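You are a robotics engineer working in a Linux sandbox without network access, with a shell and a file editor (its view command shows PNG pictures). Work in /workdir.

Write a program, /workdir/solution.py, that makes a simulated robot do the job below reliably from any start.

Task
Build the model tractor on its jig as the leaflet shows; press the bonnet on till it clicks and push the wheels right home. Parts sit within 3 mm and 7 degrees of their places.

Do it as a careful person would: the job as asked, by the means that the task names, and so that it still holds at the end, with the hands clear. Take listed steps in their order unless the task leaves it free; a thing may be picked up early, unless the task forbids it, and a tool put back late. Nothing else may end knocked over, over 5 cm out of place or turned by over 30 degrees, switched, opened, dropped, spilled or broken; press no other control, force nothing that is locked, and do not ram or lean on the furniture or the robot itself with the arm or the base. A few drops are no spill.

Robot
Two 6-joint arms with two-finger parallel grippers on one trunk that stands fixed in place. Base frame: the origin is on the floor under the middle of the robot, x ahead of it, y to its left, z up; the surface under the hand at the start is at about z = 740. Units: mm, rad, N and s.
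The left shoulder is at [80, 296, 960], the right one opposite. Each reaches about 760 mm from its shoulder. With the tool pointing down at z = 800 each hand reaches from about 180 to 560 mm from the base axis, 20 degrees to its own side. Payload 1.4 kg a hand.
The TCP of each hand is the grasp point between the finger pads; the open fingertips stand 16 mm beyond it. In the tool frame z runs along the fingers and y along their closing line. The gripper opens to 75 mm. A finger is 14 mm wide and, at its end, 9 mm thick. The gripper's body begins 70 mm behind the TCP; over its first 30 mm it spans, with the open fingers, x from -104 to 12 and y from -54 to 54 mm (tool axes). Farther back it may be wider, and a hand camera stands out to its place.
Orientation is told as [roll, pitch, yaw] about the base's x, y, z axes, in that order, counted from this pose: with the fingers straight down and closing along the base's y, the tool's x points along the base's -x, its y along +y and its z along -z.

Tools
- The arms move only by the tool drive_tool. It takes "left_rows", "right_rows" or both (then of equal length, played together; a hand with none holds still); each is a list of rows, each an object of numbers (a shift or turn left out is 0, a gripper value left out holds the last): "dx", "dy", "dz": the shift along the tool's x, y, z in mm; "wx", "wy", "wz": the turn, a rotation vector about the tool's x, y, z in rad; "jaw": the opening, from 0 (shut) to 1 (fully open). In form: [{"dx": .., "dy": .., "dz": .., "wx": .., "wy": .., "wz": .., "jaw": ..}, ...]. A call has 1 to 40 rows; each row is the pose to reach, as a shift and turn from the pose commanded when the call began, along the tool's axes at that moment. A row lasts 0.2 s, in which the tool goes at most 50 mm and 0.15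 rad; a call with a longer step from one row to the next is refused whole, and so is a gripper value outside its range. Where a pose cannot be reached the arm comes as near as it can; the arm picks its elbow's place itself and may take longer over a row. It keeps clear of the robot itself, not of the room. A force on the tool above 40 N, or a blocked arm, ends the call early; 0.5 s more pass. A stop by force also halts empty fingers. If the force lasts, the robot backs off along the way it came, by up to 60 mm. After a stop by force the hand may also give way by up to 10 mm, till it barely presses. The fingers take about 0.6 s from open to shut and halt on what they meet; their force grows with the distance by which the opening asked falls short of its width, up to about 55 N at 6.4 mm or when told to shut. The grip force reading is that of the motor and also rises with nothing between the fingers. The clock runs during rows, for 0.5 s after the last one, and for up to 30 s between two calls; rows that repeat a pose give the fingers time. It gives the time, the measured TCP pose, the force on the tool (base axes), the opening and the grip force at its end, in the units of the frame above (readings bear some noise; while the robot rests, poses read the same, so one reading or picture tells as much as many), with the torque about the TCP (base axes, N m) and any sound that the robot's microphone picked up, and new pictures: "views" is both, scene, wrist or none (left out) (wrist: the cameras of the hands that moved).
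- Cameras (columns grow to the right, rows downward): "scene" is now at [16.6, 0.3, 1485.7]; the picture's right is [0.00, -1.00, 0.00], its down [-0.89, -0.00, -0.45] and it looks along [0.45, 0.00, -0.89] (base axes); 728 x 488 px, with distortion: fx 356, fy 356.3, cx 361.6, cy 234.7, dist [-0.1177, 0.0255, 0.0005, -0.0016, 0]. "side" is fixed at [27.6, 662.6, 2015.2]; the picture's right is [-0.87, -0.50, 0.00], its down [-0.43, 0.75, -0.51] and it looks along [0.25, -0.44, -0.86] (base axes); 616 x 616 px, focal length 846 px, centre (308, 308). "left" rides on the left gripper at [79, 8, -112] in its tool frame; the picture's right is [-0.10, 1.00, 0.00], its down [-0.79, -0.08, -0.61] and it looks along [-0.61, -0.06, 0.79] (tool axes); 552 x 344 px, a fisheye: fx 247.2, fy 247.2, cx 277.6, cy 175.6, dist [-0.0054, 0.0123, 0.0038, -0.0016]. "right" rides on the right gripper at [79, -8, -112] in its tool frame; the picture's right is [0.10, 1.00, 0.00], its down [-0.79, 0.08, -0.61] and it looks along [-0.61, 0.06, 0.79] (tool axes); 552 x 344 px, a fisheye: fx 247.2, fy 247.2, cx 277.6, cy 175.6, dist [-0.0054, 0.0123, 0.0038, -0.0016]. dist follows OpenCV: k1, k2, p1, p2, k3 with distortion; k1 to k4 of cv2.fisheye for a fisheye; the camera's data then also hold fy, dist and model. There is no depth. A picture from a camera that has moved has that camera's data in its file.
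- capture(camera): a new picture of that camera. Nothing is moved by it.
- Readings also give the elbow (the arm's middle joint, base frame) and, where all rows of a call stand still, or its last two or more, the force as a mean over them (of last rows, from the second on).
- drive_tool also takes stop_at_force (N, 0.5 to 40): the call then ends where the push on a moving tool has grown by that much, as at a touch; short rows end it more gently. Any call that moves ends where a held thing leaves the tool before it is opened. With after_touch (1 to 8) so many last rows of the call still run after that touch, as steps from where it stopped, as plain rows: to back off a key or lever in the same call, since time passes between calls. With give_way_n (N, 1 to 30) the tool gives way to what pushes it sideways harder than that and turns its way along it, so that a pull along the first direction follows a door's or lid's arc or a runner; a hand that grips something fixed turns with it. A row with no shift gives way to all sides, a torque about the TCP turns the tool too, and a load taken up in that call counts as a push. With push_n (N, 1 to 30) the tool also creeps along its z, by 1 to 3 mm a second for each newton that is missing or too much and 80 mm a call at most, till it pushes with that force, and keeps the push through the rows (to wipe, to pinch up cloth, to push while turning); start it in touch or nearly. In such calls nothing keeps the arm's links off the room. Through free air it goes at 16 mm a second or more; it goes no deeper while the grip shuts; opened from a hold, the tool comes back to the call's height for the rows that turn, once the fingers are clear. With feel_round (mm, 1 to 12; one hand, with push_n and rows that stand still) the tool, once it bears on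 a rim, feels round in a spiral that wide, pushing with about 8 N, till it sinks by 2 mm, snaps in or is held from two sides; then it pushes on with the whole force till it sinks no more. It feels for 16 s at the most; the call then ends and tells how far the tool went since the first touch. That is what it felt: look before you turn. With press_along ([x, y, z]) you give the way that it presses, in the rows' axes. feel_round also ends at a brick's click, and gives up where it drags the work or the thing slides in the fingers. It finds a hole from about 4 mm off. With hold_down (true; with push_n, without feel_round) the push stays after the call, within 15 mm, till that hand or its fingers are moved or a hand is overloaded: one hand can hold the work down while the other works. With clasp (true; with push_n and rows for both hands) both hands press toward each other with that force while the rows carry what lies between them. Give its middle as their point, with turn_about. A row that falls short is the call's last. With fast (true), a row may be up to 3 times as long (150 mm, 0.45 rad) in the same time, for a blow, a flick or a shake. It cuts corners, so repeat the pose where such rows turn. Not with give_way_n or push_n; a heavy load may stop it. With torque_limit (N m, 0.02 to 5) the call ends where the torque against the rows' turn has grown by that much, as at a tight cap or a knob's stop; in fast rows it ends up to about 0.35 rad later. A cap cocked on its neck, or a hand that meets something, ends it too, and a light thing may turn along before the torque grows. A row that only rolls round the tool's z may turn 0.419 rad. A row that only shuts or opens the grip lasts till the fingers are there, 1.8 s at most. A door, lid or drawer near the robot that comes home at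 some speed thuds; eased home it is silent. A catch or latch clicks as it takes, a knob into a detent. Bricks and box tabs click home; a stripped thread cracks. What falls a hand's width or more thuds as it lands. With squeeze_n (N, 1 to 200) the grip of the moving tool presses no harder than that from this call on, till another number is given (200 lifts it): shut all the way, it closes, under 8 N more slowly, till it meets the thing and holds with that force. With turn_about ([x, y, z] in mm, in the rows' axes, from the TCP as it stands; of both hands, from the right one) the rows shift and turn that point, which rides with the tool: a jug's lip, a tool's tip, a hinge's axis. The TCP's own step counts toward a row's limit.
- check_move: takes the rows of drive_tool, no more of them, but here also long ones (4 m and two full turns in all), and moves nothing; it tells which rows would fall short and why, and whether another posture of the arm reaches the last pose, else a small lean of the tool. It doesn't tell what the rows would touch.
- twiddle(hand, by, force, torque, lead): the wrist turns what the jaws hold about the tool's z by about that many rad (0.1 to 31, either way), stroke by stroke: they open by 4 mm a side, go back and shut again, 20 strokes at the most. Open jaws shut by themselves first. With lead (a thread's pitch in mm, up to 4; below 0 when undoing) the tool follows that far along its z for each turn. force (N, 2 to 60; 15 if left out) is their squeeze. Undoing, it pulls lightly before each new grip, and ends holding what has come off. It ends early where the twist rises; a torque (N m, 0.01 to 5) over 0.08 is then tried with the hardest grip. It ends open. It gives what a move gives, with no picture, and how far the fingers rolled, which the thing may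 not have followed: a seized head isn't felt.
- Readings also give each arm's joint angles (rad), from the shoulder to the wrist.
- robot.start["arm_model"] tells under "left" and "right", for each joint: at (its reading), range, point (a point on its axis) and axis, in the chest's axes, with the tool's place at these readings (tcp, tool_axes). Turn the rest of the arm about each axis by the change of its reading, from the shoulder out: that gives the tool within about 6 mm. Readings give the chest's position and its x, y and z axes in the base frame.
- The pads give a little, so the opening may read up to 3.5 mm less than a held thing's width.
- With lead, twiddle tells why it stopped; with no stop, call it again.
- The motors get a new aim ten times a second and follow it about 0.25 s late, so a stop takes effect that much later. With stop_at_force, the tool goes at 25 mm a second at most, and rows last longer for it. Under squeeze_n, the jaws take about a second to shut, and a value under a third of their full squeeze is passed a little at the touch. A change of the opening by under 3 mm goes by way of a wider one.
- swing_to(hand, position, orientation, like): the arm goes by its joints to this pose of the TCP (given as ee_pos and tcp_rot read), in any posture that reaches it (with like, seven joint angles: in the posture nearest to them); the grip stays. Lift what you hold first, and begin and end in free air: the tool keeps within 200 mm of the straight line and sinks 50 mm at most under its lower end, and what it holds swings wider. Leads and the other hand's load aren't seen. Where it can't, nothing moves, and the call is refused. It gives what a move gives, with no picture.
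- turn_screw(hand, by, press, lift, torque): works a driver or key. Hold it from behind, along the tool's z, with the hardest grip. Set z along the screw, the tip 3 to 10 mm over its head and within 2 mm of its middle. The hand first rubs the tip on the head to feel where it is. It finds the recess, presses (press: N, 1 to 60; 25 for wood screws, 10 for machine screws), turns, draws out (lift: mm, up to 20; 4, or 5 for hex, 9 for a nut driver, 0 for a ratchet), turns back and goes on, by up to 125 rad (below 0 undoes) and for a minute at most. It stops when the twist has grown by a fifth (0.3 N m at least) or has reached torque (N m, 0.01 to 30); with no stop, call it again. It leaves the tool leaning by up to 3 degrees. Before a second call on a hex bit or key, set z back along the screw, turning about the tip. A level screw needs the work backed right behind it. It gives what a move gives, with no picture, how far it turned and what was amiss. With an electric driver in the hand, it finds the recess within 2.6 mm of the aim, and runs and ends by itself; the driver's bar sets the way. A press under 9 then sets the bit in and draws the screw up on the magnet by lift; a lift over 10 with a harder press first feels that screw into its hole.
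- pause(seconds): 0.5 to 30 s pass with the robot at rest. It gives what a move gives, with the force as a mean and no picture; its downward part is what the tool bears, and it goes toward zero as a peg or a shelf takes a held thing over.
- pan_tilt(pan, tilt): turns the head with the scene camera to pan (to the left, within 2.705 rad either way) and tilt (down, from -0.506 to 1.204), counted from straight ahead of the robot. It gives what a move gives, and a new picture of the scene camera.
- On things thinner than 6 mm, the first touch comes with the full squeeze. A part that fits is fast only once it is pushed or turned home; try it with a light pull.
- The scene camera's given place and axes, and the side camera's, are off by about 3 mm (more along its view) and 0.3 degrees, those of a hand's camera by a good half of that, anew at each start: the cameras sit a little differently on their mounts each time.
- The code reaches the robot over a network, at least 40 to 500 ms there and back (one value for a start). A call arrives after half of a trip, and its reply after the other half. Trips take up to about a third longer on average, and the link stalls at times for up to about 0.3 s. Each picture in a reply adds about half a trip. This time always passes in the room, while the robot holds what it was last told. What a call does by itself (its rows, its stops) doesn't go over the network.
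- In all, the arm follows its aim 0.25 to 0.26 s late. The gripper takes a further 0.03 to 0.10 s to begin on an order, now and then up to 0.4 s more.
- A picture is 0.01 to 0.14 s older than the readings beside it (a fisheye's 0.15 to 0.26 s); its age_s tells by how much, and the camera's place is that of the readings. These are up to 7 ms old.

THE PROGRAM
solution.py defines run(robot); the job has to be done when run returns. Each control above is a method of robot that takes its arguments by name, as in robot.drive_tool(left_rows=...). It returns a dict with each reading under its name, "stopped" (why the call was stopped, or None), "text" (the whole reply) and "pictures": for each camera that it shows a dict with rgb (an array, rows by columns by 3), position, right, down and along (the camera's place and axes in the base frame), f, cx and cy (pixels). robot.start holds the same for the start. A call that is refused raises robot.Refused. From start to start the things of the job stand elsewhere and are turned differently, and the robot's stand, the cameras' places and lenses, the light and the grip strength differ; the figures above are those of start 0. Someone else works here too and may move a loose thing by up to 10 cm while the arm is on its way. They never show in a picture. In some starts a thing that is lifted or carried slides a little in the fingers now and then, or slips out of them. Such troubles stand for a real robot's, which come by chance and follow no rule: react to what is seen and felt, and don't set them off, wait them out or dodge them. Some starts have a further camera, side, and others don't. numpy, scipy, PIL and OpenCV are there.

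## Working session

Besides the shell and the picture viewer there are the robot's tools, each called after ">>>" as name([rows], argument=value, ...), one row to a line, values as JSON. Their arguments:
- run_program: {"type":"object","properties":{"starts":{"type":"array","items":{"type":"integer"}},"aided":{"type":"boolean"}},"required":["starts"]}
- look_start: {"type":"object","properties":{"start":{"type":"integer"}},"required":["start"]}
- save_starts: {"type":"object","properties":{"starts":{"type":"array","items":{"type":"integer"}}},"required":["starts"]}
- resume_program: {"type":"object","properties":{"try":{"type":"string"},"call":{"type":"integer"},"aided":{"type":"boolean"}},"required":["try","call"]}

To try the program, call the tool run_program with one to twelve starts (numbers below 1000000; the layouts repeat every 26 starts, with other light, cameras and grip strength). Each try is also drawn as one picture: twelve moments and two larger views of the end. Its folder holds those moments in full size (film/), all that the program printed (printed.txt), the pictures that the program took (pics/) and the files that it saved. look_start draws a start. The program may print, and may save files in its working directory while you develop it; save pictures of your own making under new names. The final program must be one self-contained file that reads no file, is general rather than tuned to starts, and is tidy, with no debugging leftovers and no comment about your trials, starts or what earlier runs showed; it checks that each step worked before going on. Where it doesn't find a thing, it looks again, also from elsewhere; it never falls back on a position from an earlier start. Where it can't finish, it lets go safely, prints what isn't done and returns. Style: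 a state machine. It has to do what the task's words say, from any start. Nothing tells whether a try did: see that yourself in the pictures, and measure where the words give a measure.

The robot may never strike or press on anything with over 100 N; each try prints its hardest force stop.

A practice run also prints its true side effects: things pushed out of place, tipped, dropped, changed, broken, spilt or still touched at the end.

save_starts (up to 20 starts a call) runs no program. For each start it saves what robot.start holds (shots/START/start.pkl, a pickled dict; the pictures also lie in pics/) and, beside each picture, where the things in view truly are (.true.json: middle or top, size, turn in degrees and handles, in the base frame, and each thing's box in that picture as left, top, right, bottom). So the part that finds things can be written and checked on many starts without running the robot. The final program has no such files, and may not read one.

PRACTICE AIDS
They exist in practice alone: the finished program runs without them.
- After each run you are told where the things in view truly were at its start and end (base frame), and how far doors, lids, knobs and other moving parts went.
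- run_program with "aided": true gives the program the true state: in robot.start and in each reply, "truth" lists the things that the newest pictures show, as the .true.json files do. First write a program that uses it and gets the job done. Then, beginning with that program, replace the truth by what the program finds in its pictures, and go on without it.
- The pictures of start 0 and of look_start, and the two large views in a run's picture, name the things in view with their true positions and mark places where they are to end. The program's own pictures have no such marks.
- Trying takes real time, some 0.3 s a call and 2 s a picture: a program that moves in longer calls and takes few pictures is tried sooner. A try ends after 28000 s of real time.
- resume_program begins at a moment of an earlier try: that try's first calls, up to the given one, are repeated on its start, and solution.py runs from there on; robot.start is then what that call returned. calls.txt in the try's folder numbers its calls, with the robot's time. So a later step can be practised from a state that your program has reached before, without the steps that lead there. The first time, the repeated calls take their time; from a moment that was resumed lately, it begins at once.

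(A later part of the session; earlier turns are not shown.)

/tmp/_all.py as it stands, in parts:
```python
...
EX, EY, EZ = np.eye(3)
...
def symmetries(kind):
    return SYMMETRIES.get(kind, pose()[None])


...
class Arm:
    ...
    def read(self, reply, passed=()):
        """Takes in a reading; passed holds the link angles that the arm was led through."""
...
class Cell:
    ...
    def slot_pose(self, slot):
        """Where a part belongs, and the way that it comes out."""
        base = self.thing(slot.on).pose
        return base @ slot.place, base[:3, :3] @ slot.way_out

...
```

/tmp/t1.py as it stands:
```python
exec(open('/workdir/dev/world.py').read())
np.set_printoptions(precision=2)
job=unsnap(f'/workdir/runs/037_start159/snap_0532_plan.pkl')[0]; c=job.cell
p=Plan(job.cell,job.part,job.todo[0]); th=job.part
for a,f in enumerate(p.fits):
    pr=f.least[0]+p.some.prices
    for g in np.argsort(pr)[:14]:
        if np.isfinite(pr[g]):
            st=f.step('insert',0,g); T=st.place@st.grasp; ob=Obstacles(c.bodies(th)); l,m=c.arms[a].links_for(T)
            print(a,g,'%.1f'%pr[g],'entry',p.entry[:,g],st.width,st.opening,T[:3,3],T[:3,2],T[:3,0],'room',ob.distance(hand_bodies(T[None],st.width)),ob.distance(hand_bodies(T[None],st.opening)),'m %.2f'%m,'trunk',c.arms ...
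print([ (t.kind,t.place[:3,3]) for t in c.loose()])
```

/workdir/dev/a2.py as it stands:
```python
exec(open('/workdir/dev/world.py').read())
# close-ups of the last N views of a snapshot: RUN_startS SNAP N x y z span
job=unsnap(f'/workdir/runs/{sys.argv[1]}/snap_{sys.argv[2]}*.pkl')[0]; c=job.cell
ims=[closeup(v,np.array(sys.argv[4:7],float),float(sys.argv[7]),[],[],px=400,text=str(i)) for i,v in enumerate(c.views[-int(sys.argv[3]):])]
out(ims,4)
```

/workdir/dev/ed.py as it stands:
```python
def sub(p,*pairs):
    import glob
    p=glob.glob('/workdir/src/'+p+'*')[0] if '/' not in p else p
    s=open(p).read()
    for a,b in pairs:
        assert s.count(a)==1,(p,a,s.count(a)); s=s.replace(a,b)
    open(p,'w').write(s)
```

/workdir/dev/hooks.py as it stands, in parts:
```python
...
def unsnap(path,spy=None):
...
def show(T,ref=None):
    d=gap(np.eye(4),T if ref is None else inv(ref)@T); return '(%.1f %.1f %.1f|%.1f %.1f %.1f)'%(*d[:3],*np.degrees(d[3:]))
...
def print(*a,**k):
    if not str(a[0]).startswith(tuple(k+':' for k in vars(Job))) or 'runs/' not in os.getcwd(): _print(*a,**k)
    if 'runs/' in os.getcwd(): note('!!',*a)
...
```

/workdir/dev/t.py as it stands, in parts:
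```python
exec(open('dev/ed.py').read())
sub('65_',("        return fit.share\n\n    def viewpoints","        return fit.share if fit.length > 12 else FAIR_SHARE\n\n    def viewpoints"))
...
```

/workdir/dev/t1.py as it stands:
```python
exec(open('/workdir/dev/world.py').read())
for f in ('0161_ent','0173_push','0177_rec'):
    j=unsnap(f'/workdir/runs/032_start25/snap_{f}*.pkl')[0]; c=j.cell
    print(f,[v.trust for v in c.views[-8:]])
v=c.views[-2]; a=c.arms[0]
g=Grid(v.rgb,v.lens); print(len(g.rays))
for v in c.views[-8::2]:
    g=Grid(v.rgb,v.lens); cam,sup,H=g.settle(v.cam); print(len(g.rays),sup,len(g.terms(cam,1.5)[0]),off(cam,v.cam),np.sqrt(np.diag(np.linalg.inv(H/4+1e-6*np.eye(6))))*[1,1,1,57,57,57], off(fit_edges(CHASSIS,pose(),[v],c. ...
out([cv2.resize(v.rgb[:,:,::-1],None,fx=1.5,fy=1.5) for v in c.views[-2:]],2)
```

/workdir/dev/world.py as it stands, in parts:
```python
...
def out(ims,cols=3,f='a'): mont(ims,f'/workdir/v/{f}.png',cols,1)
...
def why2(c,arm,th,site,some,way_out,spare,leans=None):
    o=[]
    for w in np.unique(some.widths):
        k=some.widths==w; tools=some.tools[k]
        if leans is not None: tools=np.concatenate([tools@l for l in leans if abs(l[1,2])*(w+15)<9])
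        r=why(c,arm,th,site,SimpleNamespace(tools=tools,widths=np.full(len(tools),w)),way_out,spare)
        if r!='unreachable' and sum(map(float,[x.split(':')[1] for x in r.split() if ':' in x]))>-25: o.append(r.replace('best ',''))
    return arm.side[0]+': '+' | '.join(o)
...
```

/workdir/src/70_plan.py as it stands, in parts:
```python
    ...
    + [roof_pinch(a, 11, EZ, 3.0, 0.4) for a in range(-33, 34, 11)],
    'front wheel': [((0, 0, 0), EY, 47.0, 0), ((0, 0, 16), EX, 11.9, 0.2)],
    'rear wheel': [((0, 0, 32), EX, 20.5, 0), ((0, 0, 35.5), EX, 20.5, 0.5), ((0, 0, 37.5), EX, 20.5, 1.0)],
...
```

```bash
cd /workdir && python3 - <<'E'
exec(open('dev/ed.py').read())
sub('70_',("((0, 0, 16), EX, 11.9, 0.2)],","((0, 0, 16), EX, 11.9, 0.2), ((0, 0, 19.5), EX, 11.9, 1.0)],"))
E
cat >> /tmp/t1.py <<'E'
for a in c.arms: print(why2(c,a,th,c.slot_pose(job.todo[0])[0],p.some,-EX*29,8))
print(len(symmetries('front wheel')))
E
OMP_NUM_THREADS=1 timeout 400 python3 -u /tmp/t1.py | cat; grep -n -A12 'def symmetries' src/*.py
```

```text
  plan 11.6 take/left insert/left
  plan 10.6 take/right hand_over/right insert/left
0 288 7.5 entry [inf 1.4] 11.9 12.9 [-40.75  96.5   46.57] [ 0.   -0.91 -0.42] [-0.    0.42 -0.91] room [0.58] [0.09] m 0.57 trunk [76.82]
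0 293 7.5 entry [inf 1.4] 11.9 12.9 [-40.75  96.5   46.57] [ 0.   -0.91 -0.42] [-0.    0.42 -0.91] room [0.58] [0.09] m 0.57 trunk [76.82]
0 276 10.7 entry [5.89 1.4 ] 11.9 12.9 [-40.72  89.35  53.7 ] [ 0.   -0.91 -0.42] [-0.    0.42 -0.91] room [-0.19] [-0.67] m 0.58 trunk [75.79]
0 305 10.7 entry [5.89 1.4 ] 11.9 12.9 [-40.72  89.35  53.7 ] [ 0.   -0.91 -0.42] [-0.    0.42 -0.91] room [-0.19] [-0.67] m 0.58 trunk [75.79]
0 285 11.4 entry [2.27 1.4 ] 11.9 12.9 [-40.76  98.01  42.72] [ 0.   -0.87 -0.5 ] [-0.    0.5  -0.87] room [-0.32] [-0.81] m 0.62 trunk [78.2]
0 296 11.4 entry [2.27 1.4 ] 11.9 12.9 [-40.76  98.01  42.72] [ 0.   -0.87 -0.5 ] [-0.    0.5  -0.87] room [-0.32] [-0.81] m 0.62 trunk [78.2]
0 297 11.4 entry [1.57 1.4 ] 11.9 12.9 [-40.73  92.95  51.45] [ 0.   -0.87 -0.5 ] [-0.    0.5  -0.87] room [-0.32] [-0.81] m 0.63 trunk [78.4]
0 284 11.4 entry [1.57 1.4 ] 11.9 12.9 [-40.73  92.95  51.45] [ 0.   -0.87 -0.5 ] [-0.    0.5  -0.87] room [-0.32] [-0.81] m 0.63 trunk [78.4]
0 190 12.0 entry [inf 0.6] 11.9 12.9 [-40.73  93.47  44.81] [ 0.   -0.91 -0.42] [-0.    0.42 -0.91] room [-0.2] [-0.69] m 0.58 trunk [78.69]
0 195 12.0 entry [inf 0.6] 11.9 12.9 [-40.73  93.47  44.81] [ 0.   -0.91 -0.42] [-0.    0.42 -0.91] room [-0.2] [-0.69] m 0.58 trunk [78.69]
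0 178 14.6 entry [inf 0.6] 11.9 12.9 [-40.71  87.6   50.66] [ 0.   -0.91 -0.42] [-0.    0.42 -0.91] room [-0.82] [-1.3] m 0.59 trunk [77.88]
0 207 14.6 entry [inf 0.6] 11.9 12.9 [-40.71  87.6   50.66] [ 0.   -0.91 -0.42] [-0.    0.42 -0.91] room [-0.82] [-1.3] m 0.59 trunk [77.88]
0 282 14.9 entry [inf  1.] 11.9 12.9 [-40.71  88.86  48.48] [ 0.   -0.91 -0.42] [-0.    0.42 -0.91] room [-0.78] [-1.27] m 0.59 trunk [78.49]
0 299 14.9 entry [inf  1.] 11.9 12.9 [-40.71  88.86  48.48] [ 0.   -0.91 -0.42] [-0.    0.42 -0.91] room [-0.78] [-1.27] m 0.59 trunk [78.49]
1 252 15.2 entry [inf 1.4] 11.9 12.9 [-40.72  90.4   37.95] [ 0.   -0.17 -0.99] [ 0.   -0.99  0.17] room [-0.68] [-0.72] m 0.19 trunk [93.41]
1 329 15.2 entry [inf 1.4] 11.9 12.9 [-40.72  90.4   37.95] [ 0.   -0.17 -0.99] [ 0.   -0.99  0.17] room [-0.68] [-0.72] m 0.19 trunk [93.41]
1 258 16.5 entry [inf  1.] 11.9 12.9 [-40.72  90.19  38.07] [ 0.   -0.17 -0.99] [ 0.   -0.99  0.17] room [-0.9] [-0.94] m 0.19 trunk [93.41]
1 323 16.5 entry [inf  1.] 11.9 12.9 [-40.72  90.19  38.07] [ 0.   -0.17 -0.99] [ 0.   -0.99  0.17] room [-0.9] [-0.94] m 0.19 trunk [93.41]
1 264 21.5 entry [3.8 1.4] 11.9 12.9 [-40.72  90.38  48.04] [ 0.   -0.17 -0.99] [ 0.   -0.99  0.17] room [-1.29] [-1.33] m 0.18 trunk [93.41]
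1 317 21.5 entry [3.8 1.4] 11.9 12.9 [-40.72  90.38  48.04] [ 0.   -0.17 -0.99] [ 0.   -0.99  0.17] room [-1.29] [-1.33] m 0.18 trunk [93.41]
[('rear wheel', array([ -80., -190.,   41.])), ('rear wheel', array([  20., -250.,   41.])), ('front wheel', array([ 135.39, -134.86,   23.64]))]
l: 0/1506 w12 z[ 0.  0. -1.] obst:-2.9 | 0/1048 w47 z[ 0.1 -1.  -0.3] obst:-4.4
r: 0/1368 w12 z[ 0.  -0.2 -1. ] obst:-1.5 | 0/1096 w47 z[ 0.2 -0.5 -0.9] reach:-4.9
48
src/52_search.py:18:def symmetries(kind):
src/52_search.py-19-    return SYMMETRIES.get(kind, pose()[None])
src/52_search.py-20-
src/52_search.py-21-
src/52_search.py-22-def beyond_mat(pts):
src/52_search.py-23-    return np.maximum(MAT_LO - pts[..., :2], pts[..., :2] - MAT_HI).max(-1)
src/52_search.py-24-
src/52_search.py-25-
src/52_search.py-26-def set_down(shape, T):
src/52_search.py-27-    """The pose raised or lowered till the shape touches the mat or the table."""
src/52_search.py-28-    pts = apply(T, shape.skin)
src/52_search.py-29-    return shifted(T, EZ * (np.where(beyond_mat(pts) > 0, TABLE_Z, 0) - pts[..., 2]).max(-1)[..., None])
src/52_search.py-30-
```

```bash
cd /workdir && sed -n 365,372p runs/037_start159/log.txt | cut -c1-200; grep -h 'seating bonnet' runs/03[347]*/log.txt | cut -c1-70 | head -60; python3 dev/a2.py 037_start159 "*end" 8 0 60 70 120
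```

```text
[642] release bonnet
  leaves 26.0 0.0 [10.2 12.5 12.5 13.5 16.7 20.6 21.5 21.4]
  seating bonnet [1.2 0.4 1.2|1.1 0.5 -2.4] 0.71 169 pics/699_left.png
[647] tick_off bonnet
   truth chassis [371.0, -50.0, 816.0] -89.0 0
[647] choose rear wheel, right
  board [-0.   0.1] 0.07
  plan 0.1 take/right insert/right
  seating bonnet [-0.1 0.1 -0.4|0.2 -0.3 -0.1] 0.73 303 pics/240_right
  seating bonnet [-0.2 0.1 0.0|-0.1 0.4 -0.3] 0.69 419 pics/773_left.p
  seating bonnet [0.3 -0.0 -0.1|-0.1 0.0 -0.3] 0.72 336 pics/219_right
  seating bonnet [-0.1 -0.1 -0.2|-0.4 0.2 -0.1] 0.69 431 pics/856_righ
  seating bonnet [0.2 0.1 -0.0|0.1 -0.4 -0.2] 0.69 282 pics/331_left.p
  seating bonnet [0.3 -0.2 -0.1|-0.1 -0.0 0.0] 0.64 370 pics/1059_righ
  seating bonnet [-0.3 0.0 -0.0|-0.5 -0.4 -0.6] 0.65 361 pics/1076_rig
  seating bonnet [0.2 -0.2 -0.0|0.1 -0.0 0.0] 0.74 330 pics/206_right.
  seating bonnet [-0.1 -0.1 0.0|-0.0 -0.6 0.0] 0.73 357 pics/672_right
  seating bonnet [-0.3 0.5 -0.1|0.2 1.1 -0.1] 0.71 336 pics/222_right.
  seating bonnet [-0.1 -0.1 -0.1|-0.0 -0.3 -0.4] 0.71 383 pics/920_rig
  seating bonnet [0.4 -0.6 -0.5|0.1 -0.1 -0.3] 0.67 320 pics/249_right
  seating bonnet [0.1 -0.2 -0.2|-0.1 -0.8 0.2] 0.72 364 pics/767_right
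  seating bonnet [0.3 0.3 0.0|0.3 -0.4 0.1] 0.72 342 pics/206_right.pn
  seating bonnet [0.4 -0.1 0.2|0.0 -1.2 -0.1] 0.71 417 pics/721_right.
  seating bonnet [0.2 -0.3 0.7|0.2 0.6 0.3] 0.68 345 pics/229_right.pn
  seating bonnet [0.2 0.2 0.1|0.2 -0.4 -0.0] 0.74 183 pics/249_left.pn
  seating bonnet [-0.2 -0.0 -0.2|-0.3 1.0 -0.2] 0.67 378 pics/817_righ
  seating bonnet [0.3 0.2 0.2|0.4 -0.4 0.1] 0.70 335 pics/209_right.pn
  seating bonnet [0.1 0.2 -0.1|0.0 -0.6 0.6] 0.71 401 pics/796_right.p
  seating bonnet [0.3 -0.1 -0.0|-0.0 -0.5 0.2] 0.72 323 pics/210_right
  seating bonnet [0.0 -0.0 0.1|-0.2 -0.7 0.6] 0.68 394 pics/746_right.
  seating bonnet [0.2 0.2 -0.1|0.3 -0.4 -0.1] 0.70 344 pics/213_right.
  seating bonnet [0.0 -0.1 -0.0|-0.2 -0.7 0.0] 0.72 359 pics/791_right
  seating bonnet [-0.1 -0.4 -0.2|-0.0 0.1 0.4] 0.62 302 pics/227_right
  seating bonnet [-0.2 -0.3 0.0|-0.3 -0.2 0.4] 0.66 371 pics/947_right
  seating bonnet [0.2 -0.1 -0.2|0.0 -0.1 0.0] 0.69 328 pics/188_right.
  seating bonnet [-0.0 -0.0 -0.2|-0.4 0.5 0.2] 0.71 328 pics/778_right
  seating bonnet [-0.0 -0.1 -0.6|0.2 0.9 -0.2] 0.70 320 pics/227_right
  seating bonnet [-0.2 -0.3 0.1|-0.0 -0.5 -0.0] 0.71 403 pics/1448_rig
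  seating bonnet [-0.4 0.3 -0.1|-0.1 1.1 0.4] 0.73 308 pics/249_right.
  seating bonnet [0.1 -0.0 -0.2|-0.3 0.4 -0.0] 0.69 353 pics/825_left.
  seating bonnet [-0.3 -0.0 0.1|-0.4 0.3 -0.1] 0.75 280 pics/219_right
  seating bonnet [-0.2 0.1 -0.0|-0.2 0.0 0.2] 0.73 354 pics/921_right.
  seating bonnet [-0.3 0.2 -0.0|-0.2 0.3 -0.5] 0.73 337 pics/257_right
  seating bonnet [0.1 -0.2 -0.1|-0.1 -0.5 -0.6] 0.66 407 pics/765_left
  seating bonnet [0.2 -0.2 -0.3|0.1 0.1 0.2] 0.75 330 pics/195_right.p
  seating bonnet [0.0 -0.1 -0.2|-0.1 -0.9 0.2] 0.74 362 pics/714_right
  seating bonnet [0.3 -0.3 -0.1|0.2 0.2 -0.4] 0.68 317 pics/217_right.
  seating bonnet [0.2 0.1 -0.4|-0.5 -1.1 -0.3] 0.68 352 pics/737_right
  seating bonnet [0.3 0.1 -0.3|0.6 -0.2 0.1] 0.67 327 pics/219_right.p
  seating bonnet [1.6 0.4 1.2|0.7 0.7 -2.6] 0.70 168 pics/679_left.png
  seating bonnet [1.2 0.4 1.2|1.1 0.5 -2.4] 0.71 169 pics/699_left.png
  seating bonnet [1.9 -0.2 -0.5|-0.4 -1.6 -2.6] 0.62 399 pics/804_righ
  seating bonnet [0.2 -0.1 -0.2|0.0 0.1 -0.4] 0.70 331 pics/233_right.
  seating bonnet [0.7 -0.1 -0.3|-0.3 -1.8 -0.3] 0.70 373 pics/808_left
  seating bonnet [0.2 0.1 0.1|0.0 -0.3 -0.3] 0.73 332 pics/199_right.p
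  seating bonnet [-0.1 0.2 -0.2|-0.1 -0.5 -0.5] 0.73 368 pics/709_righ
  seating bonnet [0.4 -2.1 1.3|-4.1 -0.2 0.6] 0.76 313 pics/301_right.
  seating bonnet [-0.2 -2.8 1.3|-4.4 -0.7 0.2] 0.73 394 pics/308_right
  seating bonnet [0.3 1.4 0.5|-2.9 1.5 -0.6] 0.74 379 pics/339_right.p
  seating bonnet [-0.0 0.1 0.1|-0.2 -0.9 0.5] 0.70 364 pics/921_right.
  seating bonnet [0.4 -0.0 -0.3|0.1 -0.3 -0.6] 0.68 353 pics/239_right
  seating bonnet [-0.3 -0.2 -0.1|-0.1 0.2 -0.6] 0.69 371 pics/754_righ
  seating bonnet [-0.3 0.1 -0.3|0.0 1.0 0.2] 0.75 287 pics/342_right.p
  seating bonnet [-0.1 -0.2 -0.1|-0.1 -0.4 0.3] 0.67 346 pics/941_righ
  seating bonnet [-0.0 -0.0 -0.1|-0.1 0.5 -0.2] 0.74 329 pics/239_righ
  seating bonnet [-0.4 0.1 0.1|-0.1 -0.1 0.2] 0.69 347 pics/764_right.
  seating bonnet [-0.2 0.2 -0.2|0.0 0.8 -0.5] 0.70 314 pics/207_right.
  seating bonnet [-0.5 -0.2 -0.3|-0.5 0.7 -0.0] 0.65 331 pics/953_righ
```

View /workdir/v/a.png

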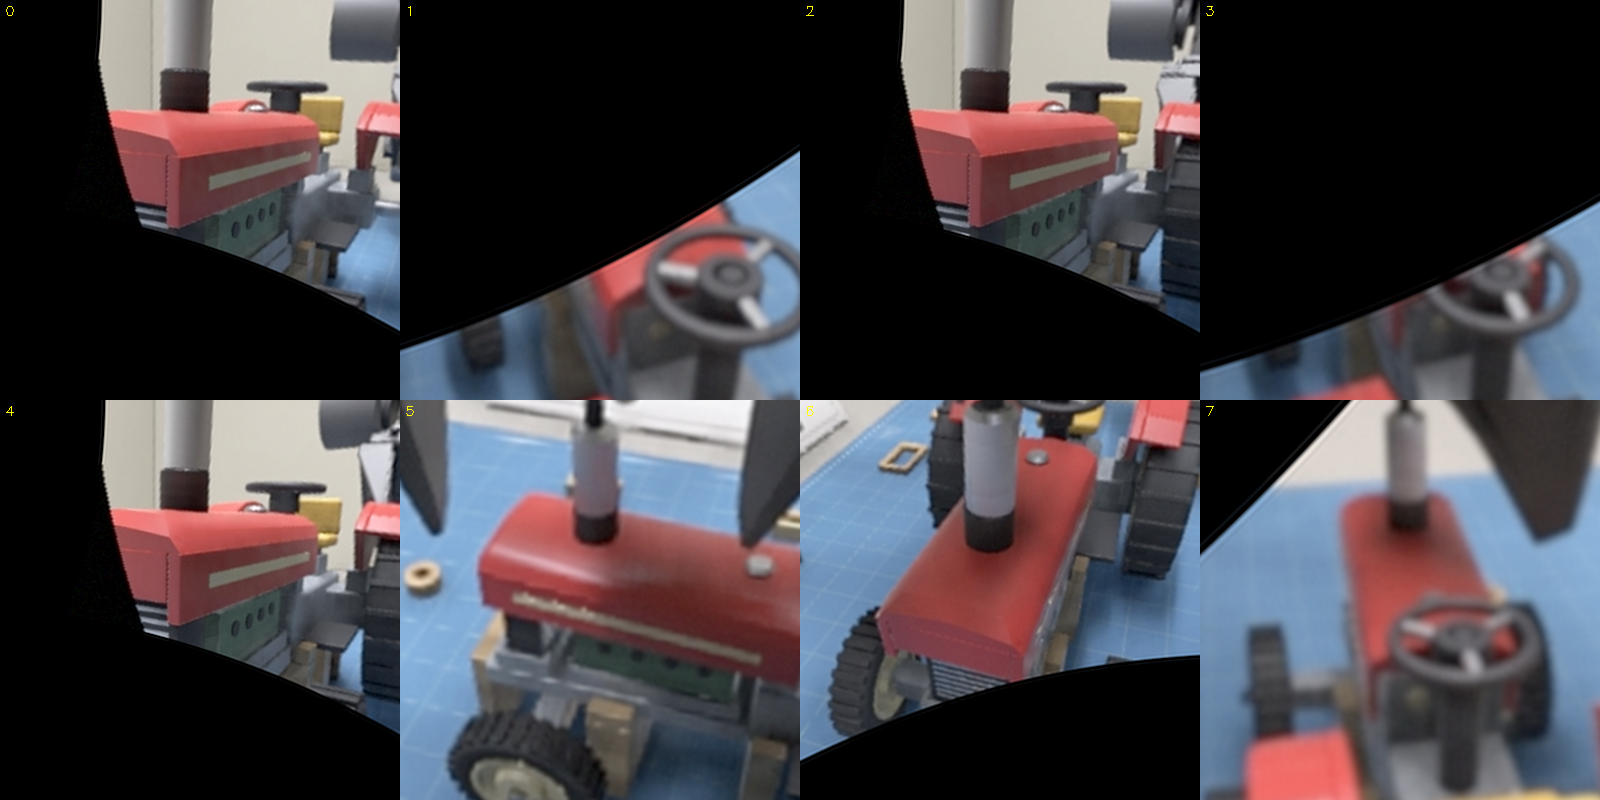

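```bash
cd /workdir && sed -n 8,62p runs/037_start171/log.txt | cut -c1-170; echo; sed -n 108,168p runs/037_start167/log.txt | cut -c1-200
```

```text
mount (-0.2 1.1 -0.1|-0.1 -0.0 0.0) 0.62
mount (5.0 -1.0 -1.4|0.1 -0.1 -0.0) 0.72
    (set_up: cpu 9 real 64)
[39] choose radiator
  board [0. 0.] 0.00
changed radiator
[45] choose radiator
  board [ 0. -0.] 0.00
[46] examine radiator
  identify radiator radiator q0.03 e0.09 (-2.0 1.4 4.1|-23.7 10.6 -113.1)
  identify radiator radiator q0.01 e0.12 (-0.9 1.2 4.3|6.4 21.2 67.6)
  identify radiator radiator q0.01 e0.12 (-0.9 1.2 4.3|6.4 21.2 67.6)
!! examine: the radiator is not where it seemed to be
[58] recover radiator
[58] choose radiator
  board [ 0. -0.] 0.01
[68] choose radiator
  board [ 0.1 -0. ] 0.01
[69] examine radiator
  identify radiator radiator q0.48 e0.35 (8.5 45.0 0.4|-1.7 6.2 29.0)
  identify radiator radiator q0.48 e0.35 (8.5 45.0 0.4|-1.7 6.2 29.0)
  identify radiator radiator q0.21 e0.16 (-8.5 36.7 4.3|-7.8 -11.1 -54.6)
!! examine: the radiator is not where it seemed to be
[81] recover radiator
[81] choose radiator
  board [ 0. -0.] 0.01
[99] choose radiator
  board [ 0. -0.] 0.01
[100] examine radiator
  identify radiator radiator q-0.34 e0.00 (81.5 -404.9 -4.1|15.7 119.3 119.3)
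  identify radiator steering wheel q-0.79 e0.00 (87.3 -385.1 1.8|-46.6 173.9 0.0)
  identify radiator steering wheel q-0.82 e0.00 (87.3 -385.1 1.8|-46.6 173.9 0.0)
!! examine: the radiator is not where it seemed to be
[113] recover radiator
[113] choose radiator
  board [-0. -0.] 0.00
[123] choose radiator
  board [-0. -0.] 0.00
[124] examine radiator
  identify radiator radiator q0.04 e0.41 (55.0 302.5 0.5|-9.1 1.5 137.1)
  identify radiator steering wheel q-0.12 e0.20 (60.8 306.5 19.0|112.4 -87.0 -52.4)
  identify radiator steering wheel q-0.45 e0.12 (23.5 316.7 -6.5|-26.6 9.9 13.7)
!! examine: the radiator is not where it seemed to be
[136] recover radiator
[136] choose radiator
  board [0. 0.] -0.00
[161] choose radiator
  board [-0.  0.] -0.00
[162] examine radiator
  identify radiator radiator q0.52 e0.72 (52.5 295.7 0.0|-1.1 -0.5 53.7)
  identify seat seat q0.78 e0.59 (103.0 240.0 0.1|-0.1 -0.2 -88.1)
  plan 0.0 take/left insert/left
[168] take radiator
  refit (0.0 -0.7 0.1|-0.2 -0.1 0.3) 0.74 140 pics/205_left.png
  reach [-0.9 -0.9 -1.9] [-0.3 -0.1 -0.3]

  refit (0.2 0.2 -0.3|0.4 0.0 -0.1) 0.73 184 pics/258_left.png
  reach [5.6 0.4 0.8] [ 0.3 -1.2 -0.4]
  reach [1.  0.3 1.2] [ 0.  0. -0.]
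  width 35.7 of 36.2 (0.1 0.3 1.4|-0.3 -0.2 0.0)
  grip (-0.0 -0.2 1.2|-0.1 0.1 -0.3) [63.1 62.9 22.9 63.1] 170 pics/267_left.png
  plan 0.1 insert/left
[232] insert bonnet
  leaning 0.44 0.47 (1.8 -1.6 2.1|-0.0 -1.0 0.2)
  grip (0.0 -0.4 -0.1|-0.2 0.0 0.2) [73.6 73.7 73.7 73.5] 257 pics/274_right.png
[238] enter bonnet
  leaning 0.42 0.46 (-1.9 -1.2 1.7|-0.1 4.2 0.3)
  hover [1.1 0.1 18.1|-0.2 0.1 -0.1] 0.73 0.42 bias [ 1.3  0.5 -0.9] [-0.1  0.1  0.1] (0.8 -1.8 0.1|0.1 0.1 0.0) 2
  leaning 0.44 0.48 (1.9 -1.6 2.0|-0.2 -1.0 0.2)
  peck [-0.  0.  0.] -5.3 [ 0.5 -0.1 -0. ] [0.5 -0.1 8.7|0.0 -0.0 -0.4] 0.70 0.44 pics/282_right.png
[246] push_home bonnet
   >> 248 heard: snap
  leaning 0.43 0.47 (3.9 -0.6 2.6|-0.5 -2.3 0.9)
  pressed 14 [0.1 1.3 0.9|-3.7 -0.1 0.7] 0.70 0.43 [-3.9, 2.9, 6.4] base (0.6 -1.5 0.2|-0.0 0.0 -0.1) pics/286_right.png
  leaning 0.32 0.41 (-3.1 -2.3 2.3|0.2 4.9 -0.0)
  pressed 22 [0.4 -3.1 1.3|-3.6 0.7 0.7] 0.70 0.32 [-2.2, 2.1, 3.9] base (0.4 -0.2 -0.0|-0.1 0.0 -0.2) pics/290_right.png
  leaning 0.34 0.42 (-6.4 -1.6 2.9|0.3 7.3 -0.8)
  pressed 31 [0.2 -2.3 1.3|-3.7 0.6 0.4] 0.70 0.34 [-4.5, 1.9, 1.9] base (0.5 -0.5 -0.0|0.0 0.1 -0.3) pics/295_right.png
[258] release bonnet
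  leaves 26.0 0.0 [12.5 12.5 12.6 12.6 13.8 16.7 20.1 19.6]
  leaning 0.34 0.43 (1.8 -2.4 2.4|0.3 -1.4 -0.1)
  seating bonnet [0.4 -2.1 1.3|-4.1 -0.2 0.6] 0.76 313 pics/301_right.png
[264] check bonnet
  leaning 0.40 0.44 (1.6 -1.9 1.7|0.4 -1.2 0.2)
  seating bonnet [-0.2 -2.8 1.3|-4.4 -0.7 0.2] 0.73 394 pics/308_right.png
[270] grip_again bonnet
!! the bonnet is not right home
  refit (0.1 0.2 -0.2|0.2 0.4 -0.1) 0.77 185 pics/313_right.png
  reach [-2.6  0.5 -2.9] [-0.2  0.3  0.4]
  reach [0.2 0.2 0.3] [-0.1 -0.2  0. ]
  width 35.8 of 36.2 (-1.1 0.4 0.6|-0.1 -0.2 0.2)
[280] push_home bonnet
  leaning 0.33 0.41 (3.5 -0.1 1.3|-0.2 -2.4 -0.3)
  grip (0.0 0.3 -0.1|-0.0 -0.0 -0.0) [69.9 71.1 70.4 70.1] 163 pics/322_right.png
  pressed 14 [1.3 -4.5 6.4|-1.5 -0.2 -0.6] 0.71 0.33 [0.2, 0.3, 0.6] base (0.0 1.7 0.2|0.0 -0.1 0.1) pics/322_right.png
  leaning 0.25 0.40 (3.7 0.2 1.6|-0.0 -2.4 -0.5)
  pressed 22 [0.5 -1.6 4.9|-1.4 2.2 -0.4] 0.68 0.40 [5.0, 3.0, 9.4] base (3.7 0.2 1.6|-0.0 -2.4 -0.5) pics/325_right.png
   >> 288 stops so far: 1 | stopped in row 15 (right hand): the arm was blocked; the commanded pose is now the measured one
!! push_home: the right hand was stopped in row 15 (right hand): the arm was blocked; the commanded pose is now the measured one
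[288] recover bonnet
   >> 290 stops so far: 1
  leaves 26.0 0.0 [12.6 12.6 12.6 12.6 13.6 16.2 19.5 22. ]
[293] check bonnet
  leaning 0.18 0.41 (11.5 -1.0 4.9|-0.4 -13.8 -0.9)
  seating bonnet [0.3 1.4 0.5|-2.9 1.5 -0.6] 0.74 379 pics/339_right.png
[300] tick_off bonnet
   truth chassis [365.0, 101.0, 822.0] -92.0 13
[300] choose exhaust
[300] level exhaust
  leaning 0.39 0.56 (9.7 -0.1 6.8|-0.7 -13.1 -0.6)
  lean -13.1 True (9.7 -0.1 6.8|-0.7 -13.1 -0.6) left pics/350_right.png
!! the chassis hangs on the side of its jig
  refit (0.3 -0.2 -0.9|0.3 0.1 -0.2) 0.69 167 pics/356_left.png
  reach [1.5 0.8 1.1] [ 0.  -0.   0.3]
  reach [ 0.4 -0.7 -0.2] [-0.   0.1 -0.1]
  width 35.8 of 36.2 (-0.4 0.4 -0.6|0.2 -0.0 0.0)
  levelled [0.0 2.0 0.9|0.9 0.1 0.2]
```

```bash
cd /workdir && sed -n 300,375p runs/037_start174/log.txt | cut -c1-190
```

```text
[546] hand_over front wheel, right
  grip (0.7 -0.0 0.8|-0.0 0.9 0.0) [50.1 50.2 17.4 49.5] 188 pics/600_right.png
  finds (1.1 -0.1 1.3|-0.0 1.6 -0.1) 0.50 > 0.51 186 1
  refit (-2.3 -2.8 -1.1|-0.0 0.1 0.1) 0.65 34 pics/604_left.png
  reach [ 0.  -0.9  0.1] [0.3 0.  0.1]
  width 46.1 of 47.0 (-0.6 0.8 0.1|-0.0 0.2 0.1)
  grip (1.2 0.1 0.1|-0.0 0.1 -2.5) [47.7 48.  46.6 47.7] 169 pics/611_left.png
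  finds (2.2 -1.0 0.2|-0.0 0.0 -3.8) 0.48 > 0.49 170 1
  plan 0.4 insert/left
[561] insert front wheel, right
  leaning 0.50 0.51 (0.4 -0.1 0.5|-0.0 -0.2 0.2)
  grip (1.3 -3.0 -0.0|0.0 0.0 3.1) [55.5 55.7 55.5 55.9] 278 pics/621_right.png
[571] enter front wheel, right
!! enter: the left hand is at the end of its reach
[571] recover front wheel, right
  grip (0.5 -0.8 0.2|-0.0 0.3 0.3) [54.  53.9 53.5 53.4] 271 pics/627_right.png
  finds (0.5 -0.8 0.2|0.0 0.3 0.8) 0.54 > 0.54 269 2
  board [0.3 0.3] -0.07
  plan 2.9 insert/left
[582] insert front wheel, right
  grip (-3.7 -1.3 -0.2|0.0 -0.6 2.1) [55.3 55.6 55.6 55.3] 272 pics/639_right.png
[588] enter front wheel, right
!! enter: the left hand is at the end of its reach
[588] recover front wheel, right
  grip (-0.1 -0.2 -0.4|0.0 0.2 2.6) [53.9 54.5 54.1 54.1] 299 pics/647_right.png
  finds (-0.1 -0.2 -0.4|0.0 0.1 2.6) 0.54 > 0.54 298 2
  board [0.2 0.3] -0.08
  plan 9.8 hand_over/left hand_over/right insert/left
[601] hand_over front wheel, right
  grip (-2.9 -5.2 0.3|-0.0 0.0 3.0) [14.6 32.7 33.1  9.3] 188 pics/655_left.png
  finds (-1.9 -7.0 0.3|0.0 0.0 2.8) 0.33 > 0.34 186 1
!! hand_over: the front wheel is not in the hand as it should be
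[604] recover front wheel, right
  grip (-3.7 -5.2 0.0|-0.0 0.1 2.4) [29.1 36.  36.2 17.9] 384 pics/659_right.png
  finds (-3.7 -5.2 0.0|0.0 0.0 2.4) 0.36 > 0.37 382 2
  board [0.2 0.4] -0.09
  plan 9.8 hand_over/left hand_over/right insert/left
[613] hand_over front wheel, right
  grip (-1.1 -5.3 0.3|-0.0 0.0 -0.5) [48.8 51.9 52.8 11.6] 182 pics/667_left.png
  finds (-0.5 -6.6 0.4|-0.0 0.1 -1.0) 0.52 > 0.53 181 1
  refit (-1.1 -4.4 -0.7|0.0 0.1 0.7) 0.53 176 pics/671_right.png
  reach [-0.2 -1.9 -0.1] [ 0.2 -0.5 -0.4]
  width 46.1 of 47.0 (-1.0 -0.3 1.6|-0.5 -0.5 -0.3)
  grip (1.6 -0.2 0.6|0.0 -0.6 -0.0) [51.6 51.  49.6 51.6] 182 pics/678_right.png
  finds (2.1 -0.3 -0.4|0.0 -0.4 -0.0) 0.52 > 0.52 175 1
  plan 6.9 hand_over/right insert/left
[627] hand_over front wheel, right
  grip (0.3 -0.1 -0.4|0.0 -0.5 -0.0) [48.6 47.9 45.4 48.9] 181 pics/683_right.png
  finds (0.6 -0.2 -1.0|0.0 -0.6 -0.0) 0.49 > 0.49 184 1
  refit (-2.4 -3.0 1.4|0.1 -0.3 -0.1) 0.72 22 pics/686_left.png
  reach [-1.1  0.1 -7. ] [ 0.   0.6 -0. ]
  reach [1.8 0.  4. ] [-0.3 -0.5  0.1]
  reach [0.4 0.3 0.4] [ 0.2 -0.2 -0. ]
  width 46.7 of 47.0 (0.0 -0.2 1.3|0.6 0.1 0.4)
  grip (0.1 0.7 0.3|-0.0 0.1 -1.1) [49.3 49.2 46.2 49.3] 199 pics/698_left.png
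  finds (-0.2 1.1 0.2|-0.0 0.1 0.5) 0.49 > 0.50 203 1
  plan 2.9 insert/left
[646] insert front wheel, right
  leaning 0.50 0.49 (0.6 0.1 0.2|0.0 -0.3 0.3)
  grip (0.7 -0.6 -0.0|0.0 0.1 -0.2) [53.3 53.1 52.7 53.2] 212 pics/708_right.png
  finds (0.5 -0.5 -0.1|0.0 0.1 0.0) 0.53 > 0.54 214 2
[656] enter front wheel, right
  leaning 0.46 0.45 (0.1 0.3 0.1|0.2 0.6 0.4)
  hover [19.7 0.0 -6.7|0.5 1.4 0.2] 0.54 0.46 bias [-1.1 -0.3 -6.7] [0.5 1.  0.3] (0.6 0.1 0.0|0.1 0.0 0.4) 2
  leaning 0.47 0.46 (-0.5 0.3 0.2|0.1 0.7 0.5)
  peck [ 0. -0.  0.] 1.1 [-0.   1.8  2.2] [17.5 2.0 2.3|0.3 -0.9 -0.1] 0.53 0.47 pics/716_right.png
  leaning 0.47 0.46 (-0.4 0.2 0.2|0.1 0.7 0.5)
  peck [ 0. -0.  0.] 1.0 [-0.   2.2  1.5] [17.3 2.4 1.6|0.3 -1.4 0.3] 0.55 0.47 pics/720_right.png
  leaning 0.47 0.46 (-0.4 0.3 0.2|0.1 0.7 0.5)
  peck [ 0. -0.  0.] -2.0 [ 0.  -0.5 -0.4] [14.4 -0.3 -0.3|0.5 -0.5 0.3] 0.54 0.47 pics/724_right.png
  leaning 0.45 0.43 (-0.4 0.3 0.2|0.0 0.5 0.4)
  wiggle -8.6 [ 0.  -0.2 -0.7] 0.55 0.45 (0.1 0.1 0.1|-0.0 0.0 0.4)
[676] push_home front wheel, right
  leaning 0.43 0.42 (0.1 0.2 0.4|0.1 -0.3 0.4)
  pressed 3 [0.7 -0.5 0.7|-0.4 -0.7 -0.3] 0.51 0.43 [3.7, -1.0, -2.0] base (0.0 -0.0 0.1|0.0 -0.1 0.4) pics/733_right.png
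[680] release front wheel, right
```

```bash
cd /workdir && cat src/52_search.py; ls runs/037_start171/pics | grep scene | head -20
```

```text
# ----------------------------------------------------------------------------------------------
# Recognising a loose part: how it may rest, and which of these poses explains the colours best
# ----------------------------------------------------------------------------------------------
def turns_about(axis, count):
    return spin(axis, np.arange(count) * 360 / count)


def wheel_turns(count):
    return np.concatenate([turns_about(EX, count), turns_about(EX, count) @ spin(EZ, 180)])


SYMMETRIES = {'engine': turns_about(EZ, 2), 'radiator': turns_about(EZ, 2), 'exhaust': turns_about(EZ, 24),
              'steering wheel': turns_about(EZ, 3), 'front wheel': wheel_turns(24), 'rear wheel': wheel_turns(120)}
MAIN_PAINTS = {'rear wheel': 'black', 'bonnet': 'red', 'front wheel': 'black', 'mudguard': 'red', 'engine': 'green',
               'seat': 'yellow', 'radiator': 'black', 'steering wheel': 'black', 'exhaust': 'black'}


def symmetries(kind):
    return SYMMETRIES.get(kind, pose()[None])


def beyond_mat(pts):
    return np.maximum(MAT_LO - pts[..., :2], pts[..., :2] - MAT_HI).max(-1)


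def set_down(shape, T):
    """The pose raised or lowered till the shape touches the mat or the table."""
    pts = apply(T, shape.skin)
    return shifted(T, EZ * (np.where(beyond_mat(pts) > 0, TABLE_Z, 0) - pts[..., 2]).max(-1)[..., None])


@lru_cache
def rests(kind):
    """The turns in which a part can lie on level ground, each with the angle that it takes to tip it over."""
    shape, found = SHAPES[kind], []
    hulls = [ConvexHull(v) for v, _ in shape.solids]
    centre = np.average([hull.points.mean(0) for hull in hulls], 0, [hull.volume for hull in hulls])
    for plane in np.unique(ConvexHull(shape.corners).equations.round(3), axis=0):
        down, height = unit(plane[:3]), -plane[:3] @ centre - plane[3]
        R = Rotation.align_vectors([-EZ], [down])[0].as_matrix()
        pts = (shape.corners - centre) @ R.T
        feet = pts[pts[:, 2] < 0.25 - height, :2]
        found.append((np.degrees(np.arctan2(-ConvexHull(feet, qhull_options='QJ').equations[:, 2].max(), height)), R))
    kept = []
    for steadiness, R in sorted(found, key=lambda rest: -rest[0]):
        if steadiness > 3 and all((symmetries(kind)[:, :3, :3] @ other[2] @ R[2]).max() < 0.93 for _, other in kept):
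            kept.append((steadiness, R))
    return kept


@lru_cache
def resting_turns(kind):
    """Poses about the part's middle: each way to rest, turned round the vertical in steps."""
    kept = np.zeros((0, 4, 4))
    for T in np.concatenate([turns_about(EZ, 24) @ pose(R=R) for _, R in rests(kind)]):
        if np.einsum('nij,sij->ns', kept, T @ symmetries(kind)).max(initial=0) < 2 + 2 * np.cos(deg(11)):
            kept = np.concatenate([kept, [T]])
    return kept @ pose(-SHAPES[kind].middle)


class Patch:
    """What a view shows on a level grid: the evidence, from -1 to 1, for something of a given paint."""

    def __init__(self, view, middle, half, step, others):
        self.eye, self.step, count = view.eye, step, np.round(np.broadcast_to(half, 2) / step).astype(int)
        self.pts = middle + step * np.moveaxis(np.mgrid[-count[0]:count[0] + 1, -count[1]:count[1] + 1, :1][..., 0], 0, -1)
        uv, self.open = view.pixels(self.pts)
        self.like = lru_cache(None)(partial(likeness, cv2.GaussianBlur(view.colours(uv), (0, 0), 0.6)))
        d = self.pts - view.eye
        below = self.pts + d * (self.pts[..., 2:] - TABLE_Z / 2) / np.maximum(-d[..., 2:], 1e-3)
        beyond = beyond_mat(below)
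        leaflet = (below[..., 0] > 235) & (np.abs(below[..., 1]) < 260)
        areas = [('mat', beyond < 10), ('line', beyond < 10), ('table', beyond > -10), ('wood', np.abs(beyond) < 12),
                 ('grey', leaflet), ('floor', leaflet | (below[..., 0] < TABLE_FRONT + 8))]
        self.usual, self.maps = reduce(np.maximum, (self.like(paint) * area for paint, area in areas)), {}
        for body in [*view.robot, *others]:
            self.allow_for(*body)

    def window(self, shape, T, border):
        """The ranges of cells that a body may cover, kept off the border."""
        d = apply(T, shape.corners) - self.eye
        cells = (self.eye + d * (self.pts[0, 0, 2] - self.eye[2]) / np.minimum(d[:, 2:], -1) - self.pts[0, 0])[:, :2] / self.step
        lo = np.clip(cells.min(0).astype(int) - 3 * (border == 0), border, np.array(self.open.shape) - border - 1)
        hi = np.clip(cells.max(0).astype(int) + 2 + 3 * (border == 0), lo + 1, np.array(self.open.shape) - border)
        return slice(lo[0], hi[0]), slice(lo[1], hi[1])

    def allow_for(self, shape, T):
        """A known body hides the grid where it is nearer, and its paints are no evidence where it is farther."""
        window = self.window(shape, T, 0)
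        d = self.pts[window] - self.eye
        reach = reach_along([(shape, T)], self.eye, d.reshape(-1, 3)).reshape(d.shape[:2])
        if np.isfinite(reach).any():
            reach = ndimage.minimum_filter(reach, 1 + 2 * int(1 + 2 / self.step))
            self.open[window] &= reach > 1
            for paint in set(shape.paints):
                self.usual[window] = np.maximum(self.usual[window], self.like(paint)[window] * np.isfinite(reach))
            self.maps = {}

    def evidence(self, paints):
        if paints not in self.maps:
            self.maps[paints] = np.dstack([(self.like(paint) - self.usual) * self.open for paint in paints]).astype(np.float32)
        return self.maps[paints]

    def spots(self, kind):
        """Where the paint of a part gathers, most first."""
        evidence = ndimage.grey_opening(np.maximum(self.evidence((MAIN_PAINTS[kind],))[..., 0], 0), 2)
        evidence *= (self.pts[..., 0] < 245) | (np.abs(self.pts[..., 1]) > 260)
        width = 0.4 * SHAPES[kind].radius / self.step
        heaps = ndimage.gaussian_filter(evidence, width)
        tops = (heaps == ndimage.maximum_filter(heaps, int(3 * width))) & (heaps > 0.08)
        return self.pts[tops][np.argsort(-heaps[tops])]

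    def scores(self, shape, T, span):
        """The area (mm2) that a body explains, for each shift by up to span cells; and the area that it shows."""
        window, paints = self.window(shape, T, span), tuple(sorted(set(shape.paints)))
        d = self.pts[window] - self.eye
        met = shape.paints_met(apply(inv(T), self.eye), d.reshape(-1, 3) @ T[:3, :3]).reshape(d.shape[:2])
        evidence = self.evidence(paints)[tuple(slice(side.start - span, side.stop + span) for side in window)]
        scores = cv2.matchTemplate(evidence, (met[..., None] == paints).astype(np.float32), cv2.TM_CCORR)
        return scores * self.step ** 2, ((met != '') & self.open[window]).sum() * self.step ** 2


def match(shape, T, patches, doubt):
    """The level shift of a pose, by up to doubt (mm), that explains most; with that area and its share of the body's."""
    step = patches[0].step
    span = int(doubt / step)
    scores, shown = map(sum, zip(*(patch.scores(shape, T, span) for patch in patches)))
    best = np.unravel_index(scores.argmax(), scores.shape)
    return SimpleNamespace(pose=shifted(T, np.r_[np.array(best) - span, 0] * step), area=scores[best],
                           quality=scores[best] / (shown + 30), shown=shown)


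def right_way_up(T, views):
    """A radiator's pose with its plain, darker end as the foot; unchanged where the views do not tell."""
    lighter = 0.0
    for view in views:
        facing = unit(apply(inv(T), view.eye))[1]
        pts = np.array([[(x, 5.85 * np.sign(facing), z) for x in range(-7, 8)] for z in (3, 4.5, 34.9, 36.4)])
        uv, inside = view.pixels(apply(T, pts))
        foot, top = np.log(view.colours(uv).reshape(2, -1).mean(1) + 10)
        lighter += (foot - top) * (abs(facing) > 0.3 and inside.all() and view.trust == 1)
    return T @ spin(EX, 180, (0, 0, SHAPES['radiator'].hi[2])) if lighter > 0.1 * T[2, 2] else T


def recognise(kind, spot, views, others, doubt):
    """The best pose for a part near a spot."""
    shape = SHAPES[kind]
    step = max(shape.radius / 26, min(size(spot - view.eye) / view.lens.f[0] for view in views))
    patches = [Patch(view, spot, 1.7 * shape.radius + doubt, step, others) for view in views]
    props = min([abs(beyond_mat(spot))] + [other.outside(apply(inv(T), spot)) for other, T in others])

    def rated(found, lean, factor=1.0):
        found.lean, upright = lean, found.pose[2, 2] > 0.85
        found.worth = found.area * factor * (1 - 0.1 * size(lean)) * (1 + upright * step / shape.radius)
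        return found

    def tried(T, doubt, lean=0 * EZ):
        return rated(match(shape, set_down(shape, T), patches, doubt), lean)

    def fitted(found, prior, factor):
        fit = fit_edges(shape, found.pose, views, others, prior)
        found = rated(match(shape, fit.pose, patches, 0), found.lean, factor * (0.3 + fit.share))
        found.share = fit.share
        return found

    def best_of(some, count):
        return sorted(some, key=lambda found: -found.worth)[:count]

    def leant(found):
        for _ in range(4):
            about = pose(apply(found.pose, shape.middle))
            found, before = best_of([found] + [
                tried(about @ pose(R=turn(w)) @ inv(about) @ found.pose, 3 * step, found.lean + w * (1, 1, 0))
                for w in np.vstack([np.eye(3), -np.eye(3)]) * deg([10, 10, 6])], 1)[0], found
            if found is before:
                break
        return found

    level = best_of([tried(T, doubt) for T in pose(spot) @ resting_turns(kind)], 12)
    level = [found for i, found in enumerate(level) if all(
        apart(found.pose, other.pose @ symmetries(kind))[1].min() > 20 for other in level[:i])][:4]
    fits = [fitted(found, leeway((step, step, 0.3), (0.7, 0.7, 6)), 1.0) for found in
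            best_of([tried(found.pose, 3 * step) for found in level], 4)]
    if props < shape.radius + doubt:
        fits += [fitted(found, leeway(1.5 * step, 4), 0.95) for found in best_of(map(leant, level), 3)]
    found = best_of(fits, 1)[0]
    if kind == 'radiator':
        found.pose = right_way_up(found.pose, views)
    return found
000_scene.json
000_scene.png
006_scene.json
006_scene.png
007_scene.json
007_scene.png
051_scene.json
051_scene.png
059_scene.json
059_scene.png
079_scene.json
079_scene.png
089_scene.json
089_scene.png
108_scene.json
108_scene.png
126_scene.json
126_scene.png
144_scene.json
144_scene.png
```

```bash
cd /workdir && cat > /tmp/t1.py <<'E'
exec(open('/workdir/dev/world.py').read())
ims=[]
for n in ('007','051','059'):
    im=cv2.imread(f'/workdir/runs/037_start171/pics/{n}_scene.png'); ims.append(cv2.resize(im[130:330,170:420],None,fx=2.6,fy=2.6,interpolation=cv2.INTER_CUBIC))
out(ims,3)
job=unsnap('/workdir/runs/037_start171/snap_0039_choose.pkl')[0]
for t in job.cell.things: print(t.kind, None if t.place is None else show(t.place))
job=unsnap('/workdir/runs/037_start171/snap_0046_examine.pkl')[0]
for t in job.cell.things: print(t.kind, None if t.place is None else show(t.place))
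E
OMP_NUM_THREADS=1 timeout 400 python3 -u /tmp/t1.py | cat; ls runs/037_start171/ | head -12
```

```text
chassis (0.2 0.2 0.2|-0.0 -0.1 0.0)
rear wheel (-80.0 -190.0 41.0|0.0 0.0 0.0)
rear wheel (20.0 -250.0 41.0|0.0 0.0 0.0)
bonnet (-14.7 206.0 -0.0|0.0 -0.0 0.2)
front wheel (135.0 -135.0 24.2|0.0 0.0 0.0)
front wheel (135.0 -230.0 24.2|0.0 0.0 0.0)
mudguard (103.1 52.9 1.9|126.8 -1.5 126.5)
mudguard (42.5 -125.4 1.9|99.3 -43.7 99.1)
engine (-141.0 255.5 -10.0|0.0 -0.0 0.2)
seat (103.1 240.0 0.0|0.0 -0.0 -89.5)
radiator (107.9 575.7 -10.0|0.1 0.0 1.2)
steering wheel (0.4 311.6 -0.2|-10.0 -0.4 6.0)
exhaust (49.9 297.6 51.7|-0.1 -179.9 -0.1)
chassis (0.2 0.2 0.2|-0.0 -0.1 0.0)
rear wheel (-80.0 -190.0 41.0|0.0 0.0 0.0)
rear wheel (20.0 -250.0 41.0|0.0 0.0 0.0)
bonnet (-14.7 206.0 -0.0|0.0 -0.0 0.2)
front wheel (135.0 -135.0 24.2|0.0 0.0 0.0)
front wheel (135.0 -230.0 24.2|0.0 0.0 0.0)
mudguard (103.1 52.9 1.9|126.8 -1.5 126.5)
mudguard (42.5 -125.4 1.9|99.3 -43.7 99.1)
engine (-141.0 255.5 -10.0|0.0 -0.0 0.2)
seat (103.1 240.0 0.0|0.0 -0.0 -89.5)
radiator (15.4 5.8 4.4|1.8 -19.5 -4.1)
steering wheel (0.4 311.6 -0.2|-10.0 -0.4 6.0)
exhaust (49.9 297.6 51.7|-0.1 -179.9 -0.1)
calls.txt
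film
film.png
log.txt
pics
printed.txt
snap_0000_set_up.pkl
snap_0039_choose.pkl
snap_0045_choose.pkl
snap_0046_examine.pkl
snap_0058_choose.pkl
snap_0058_recover.pkl
```

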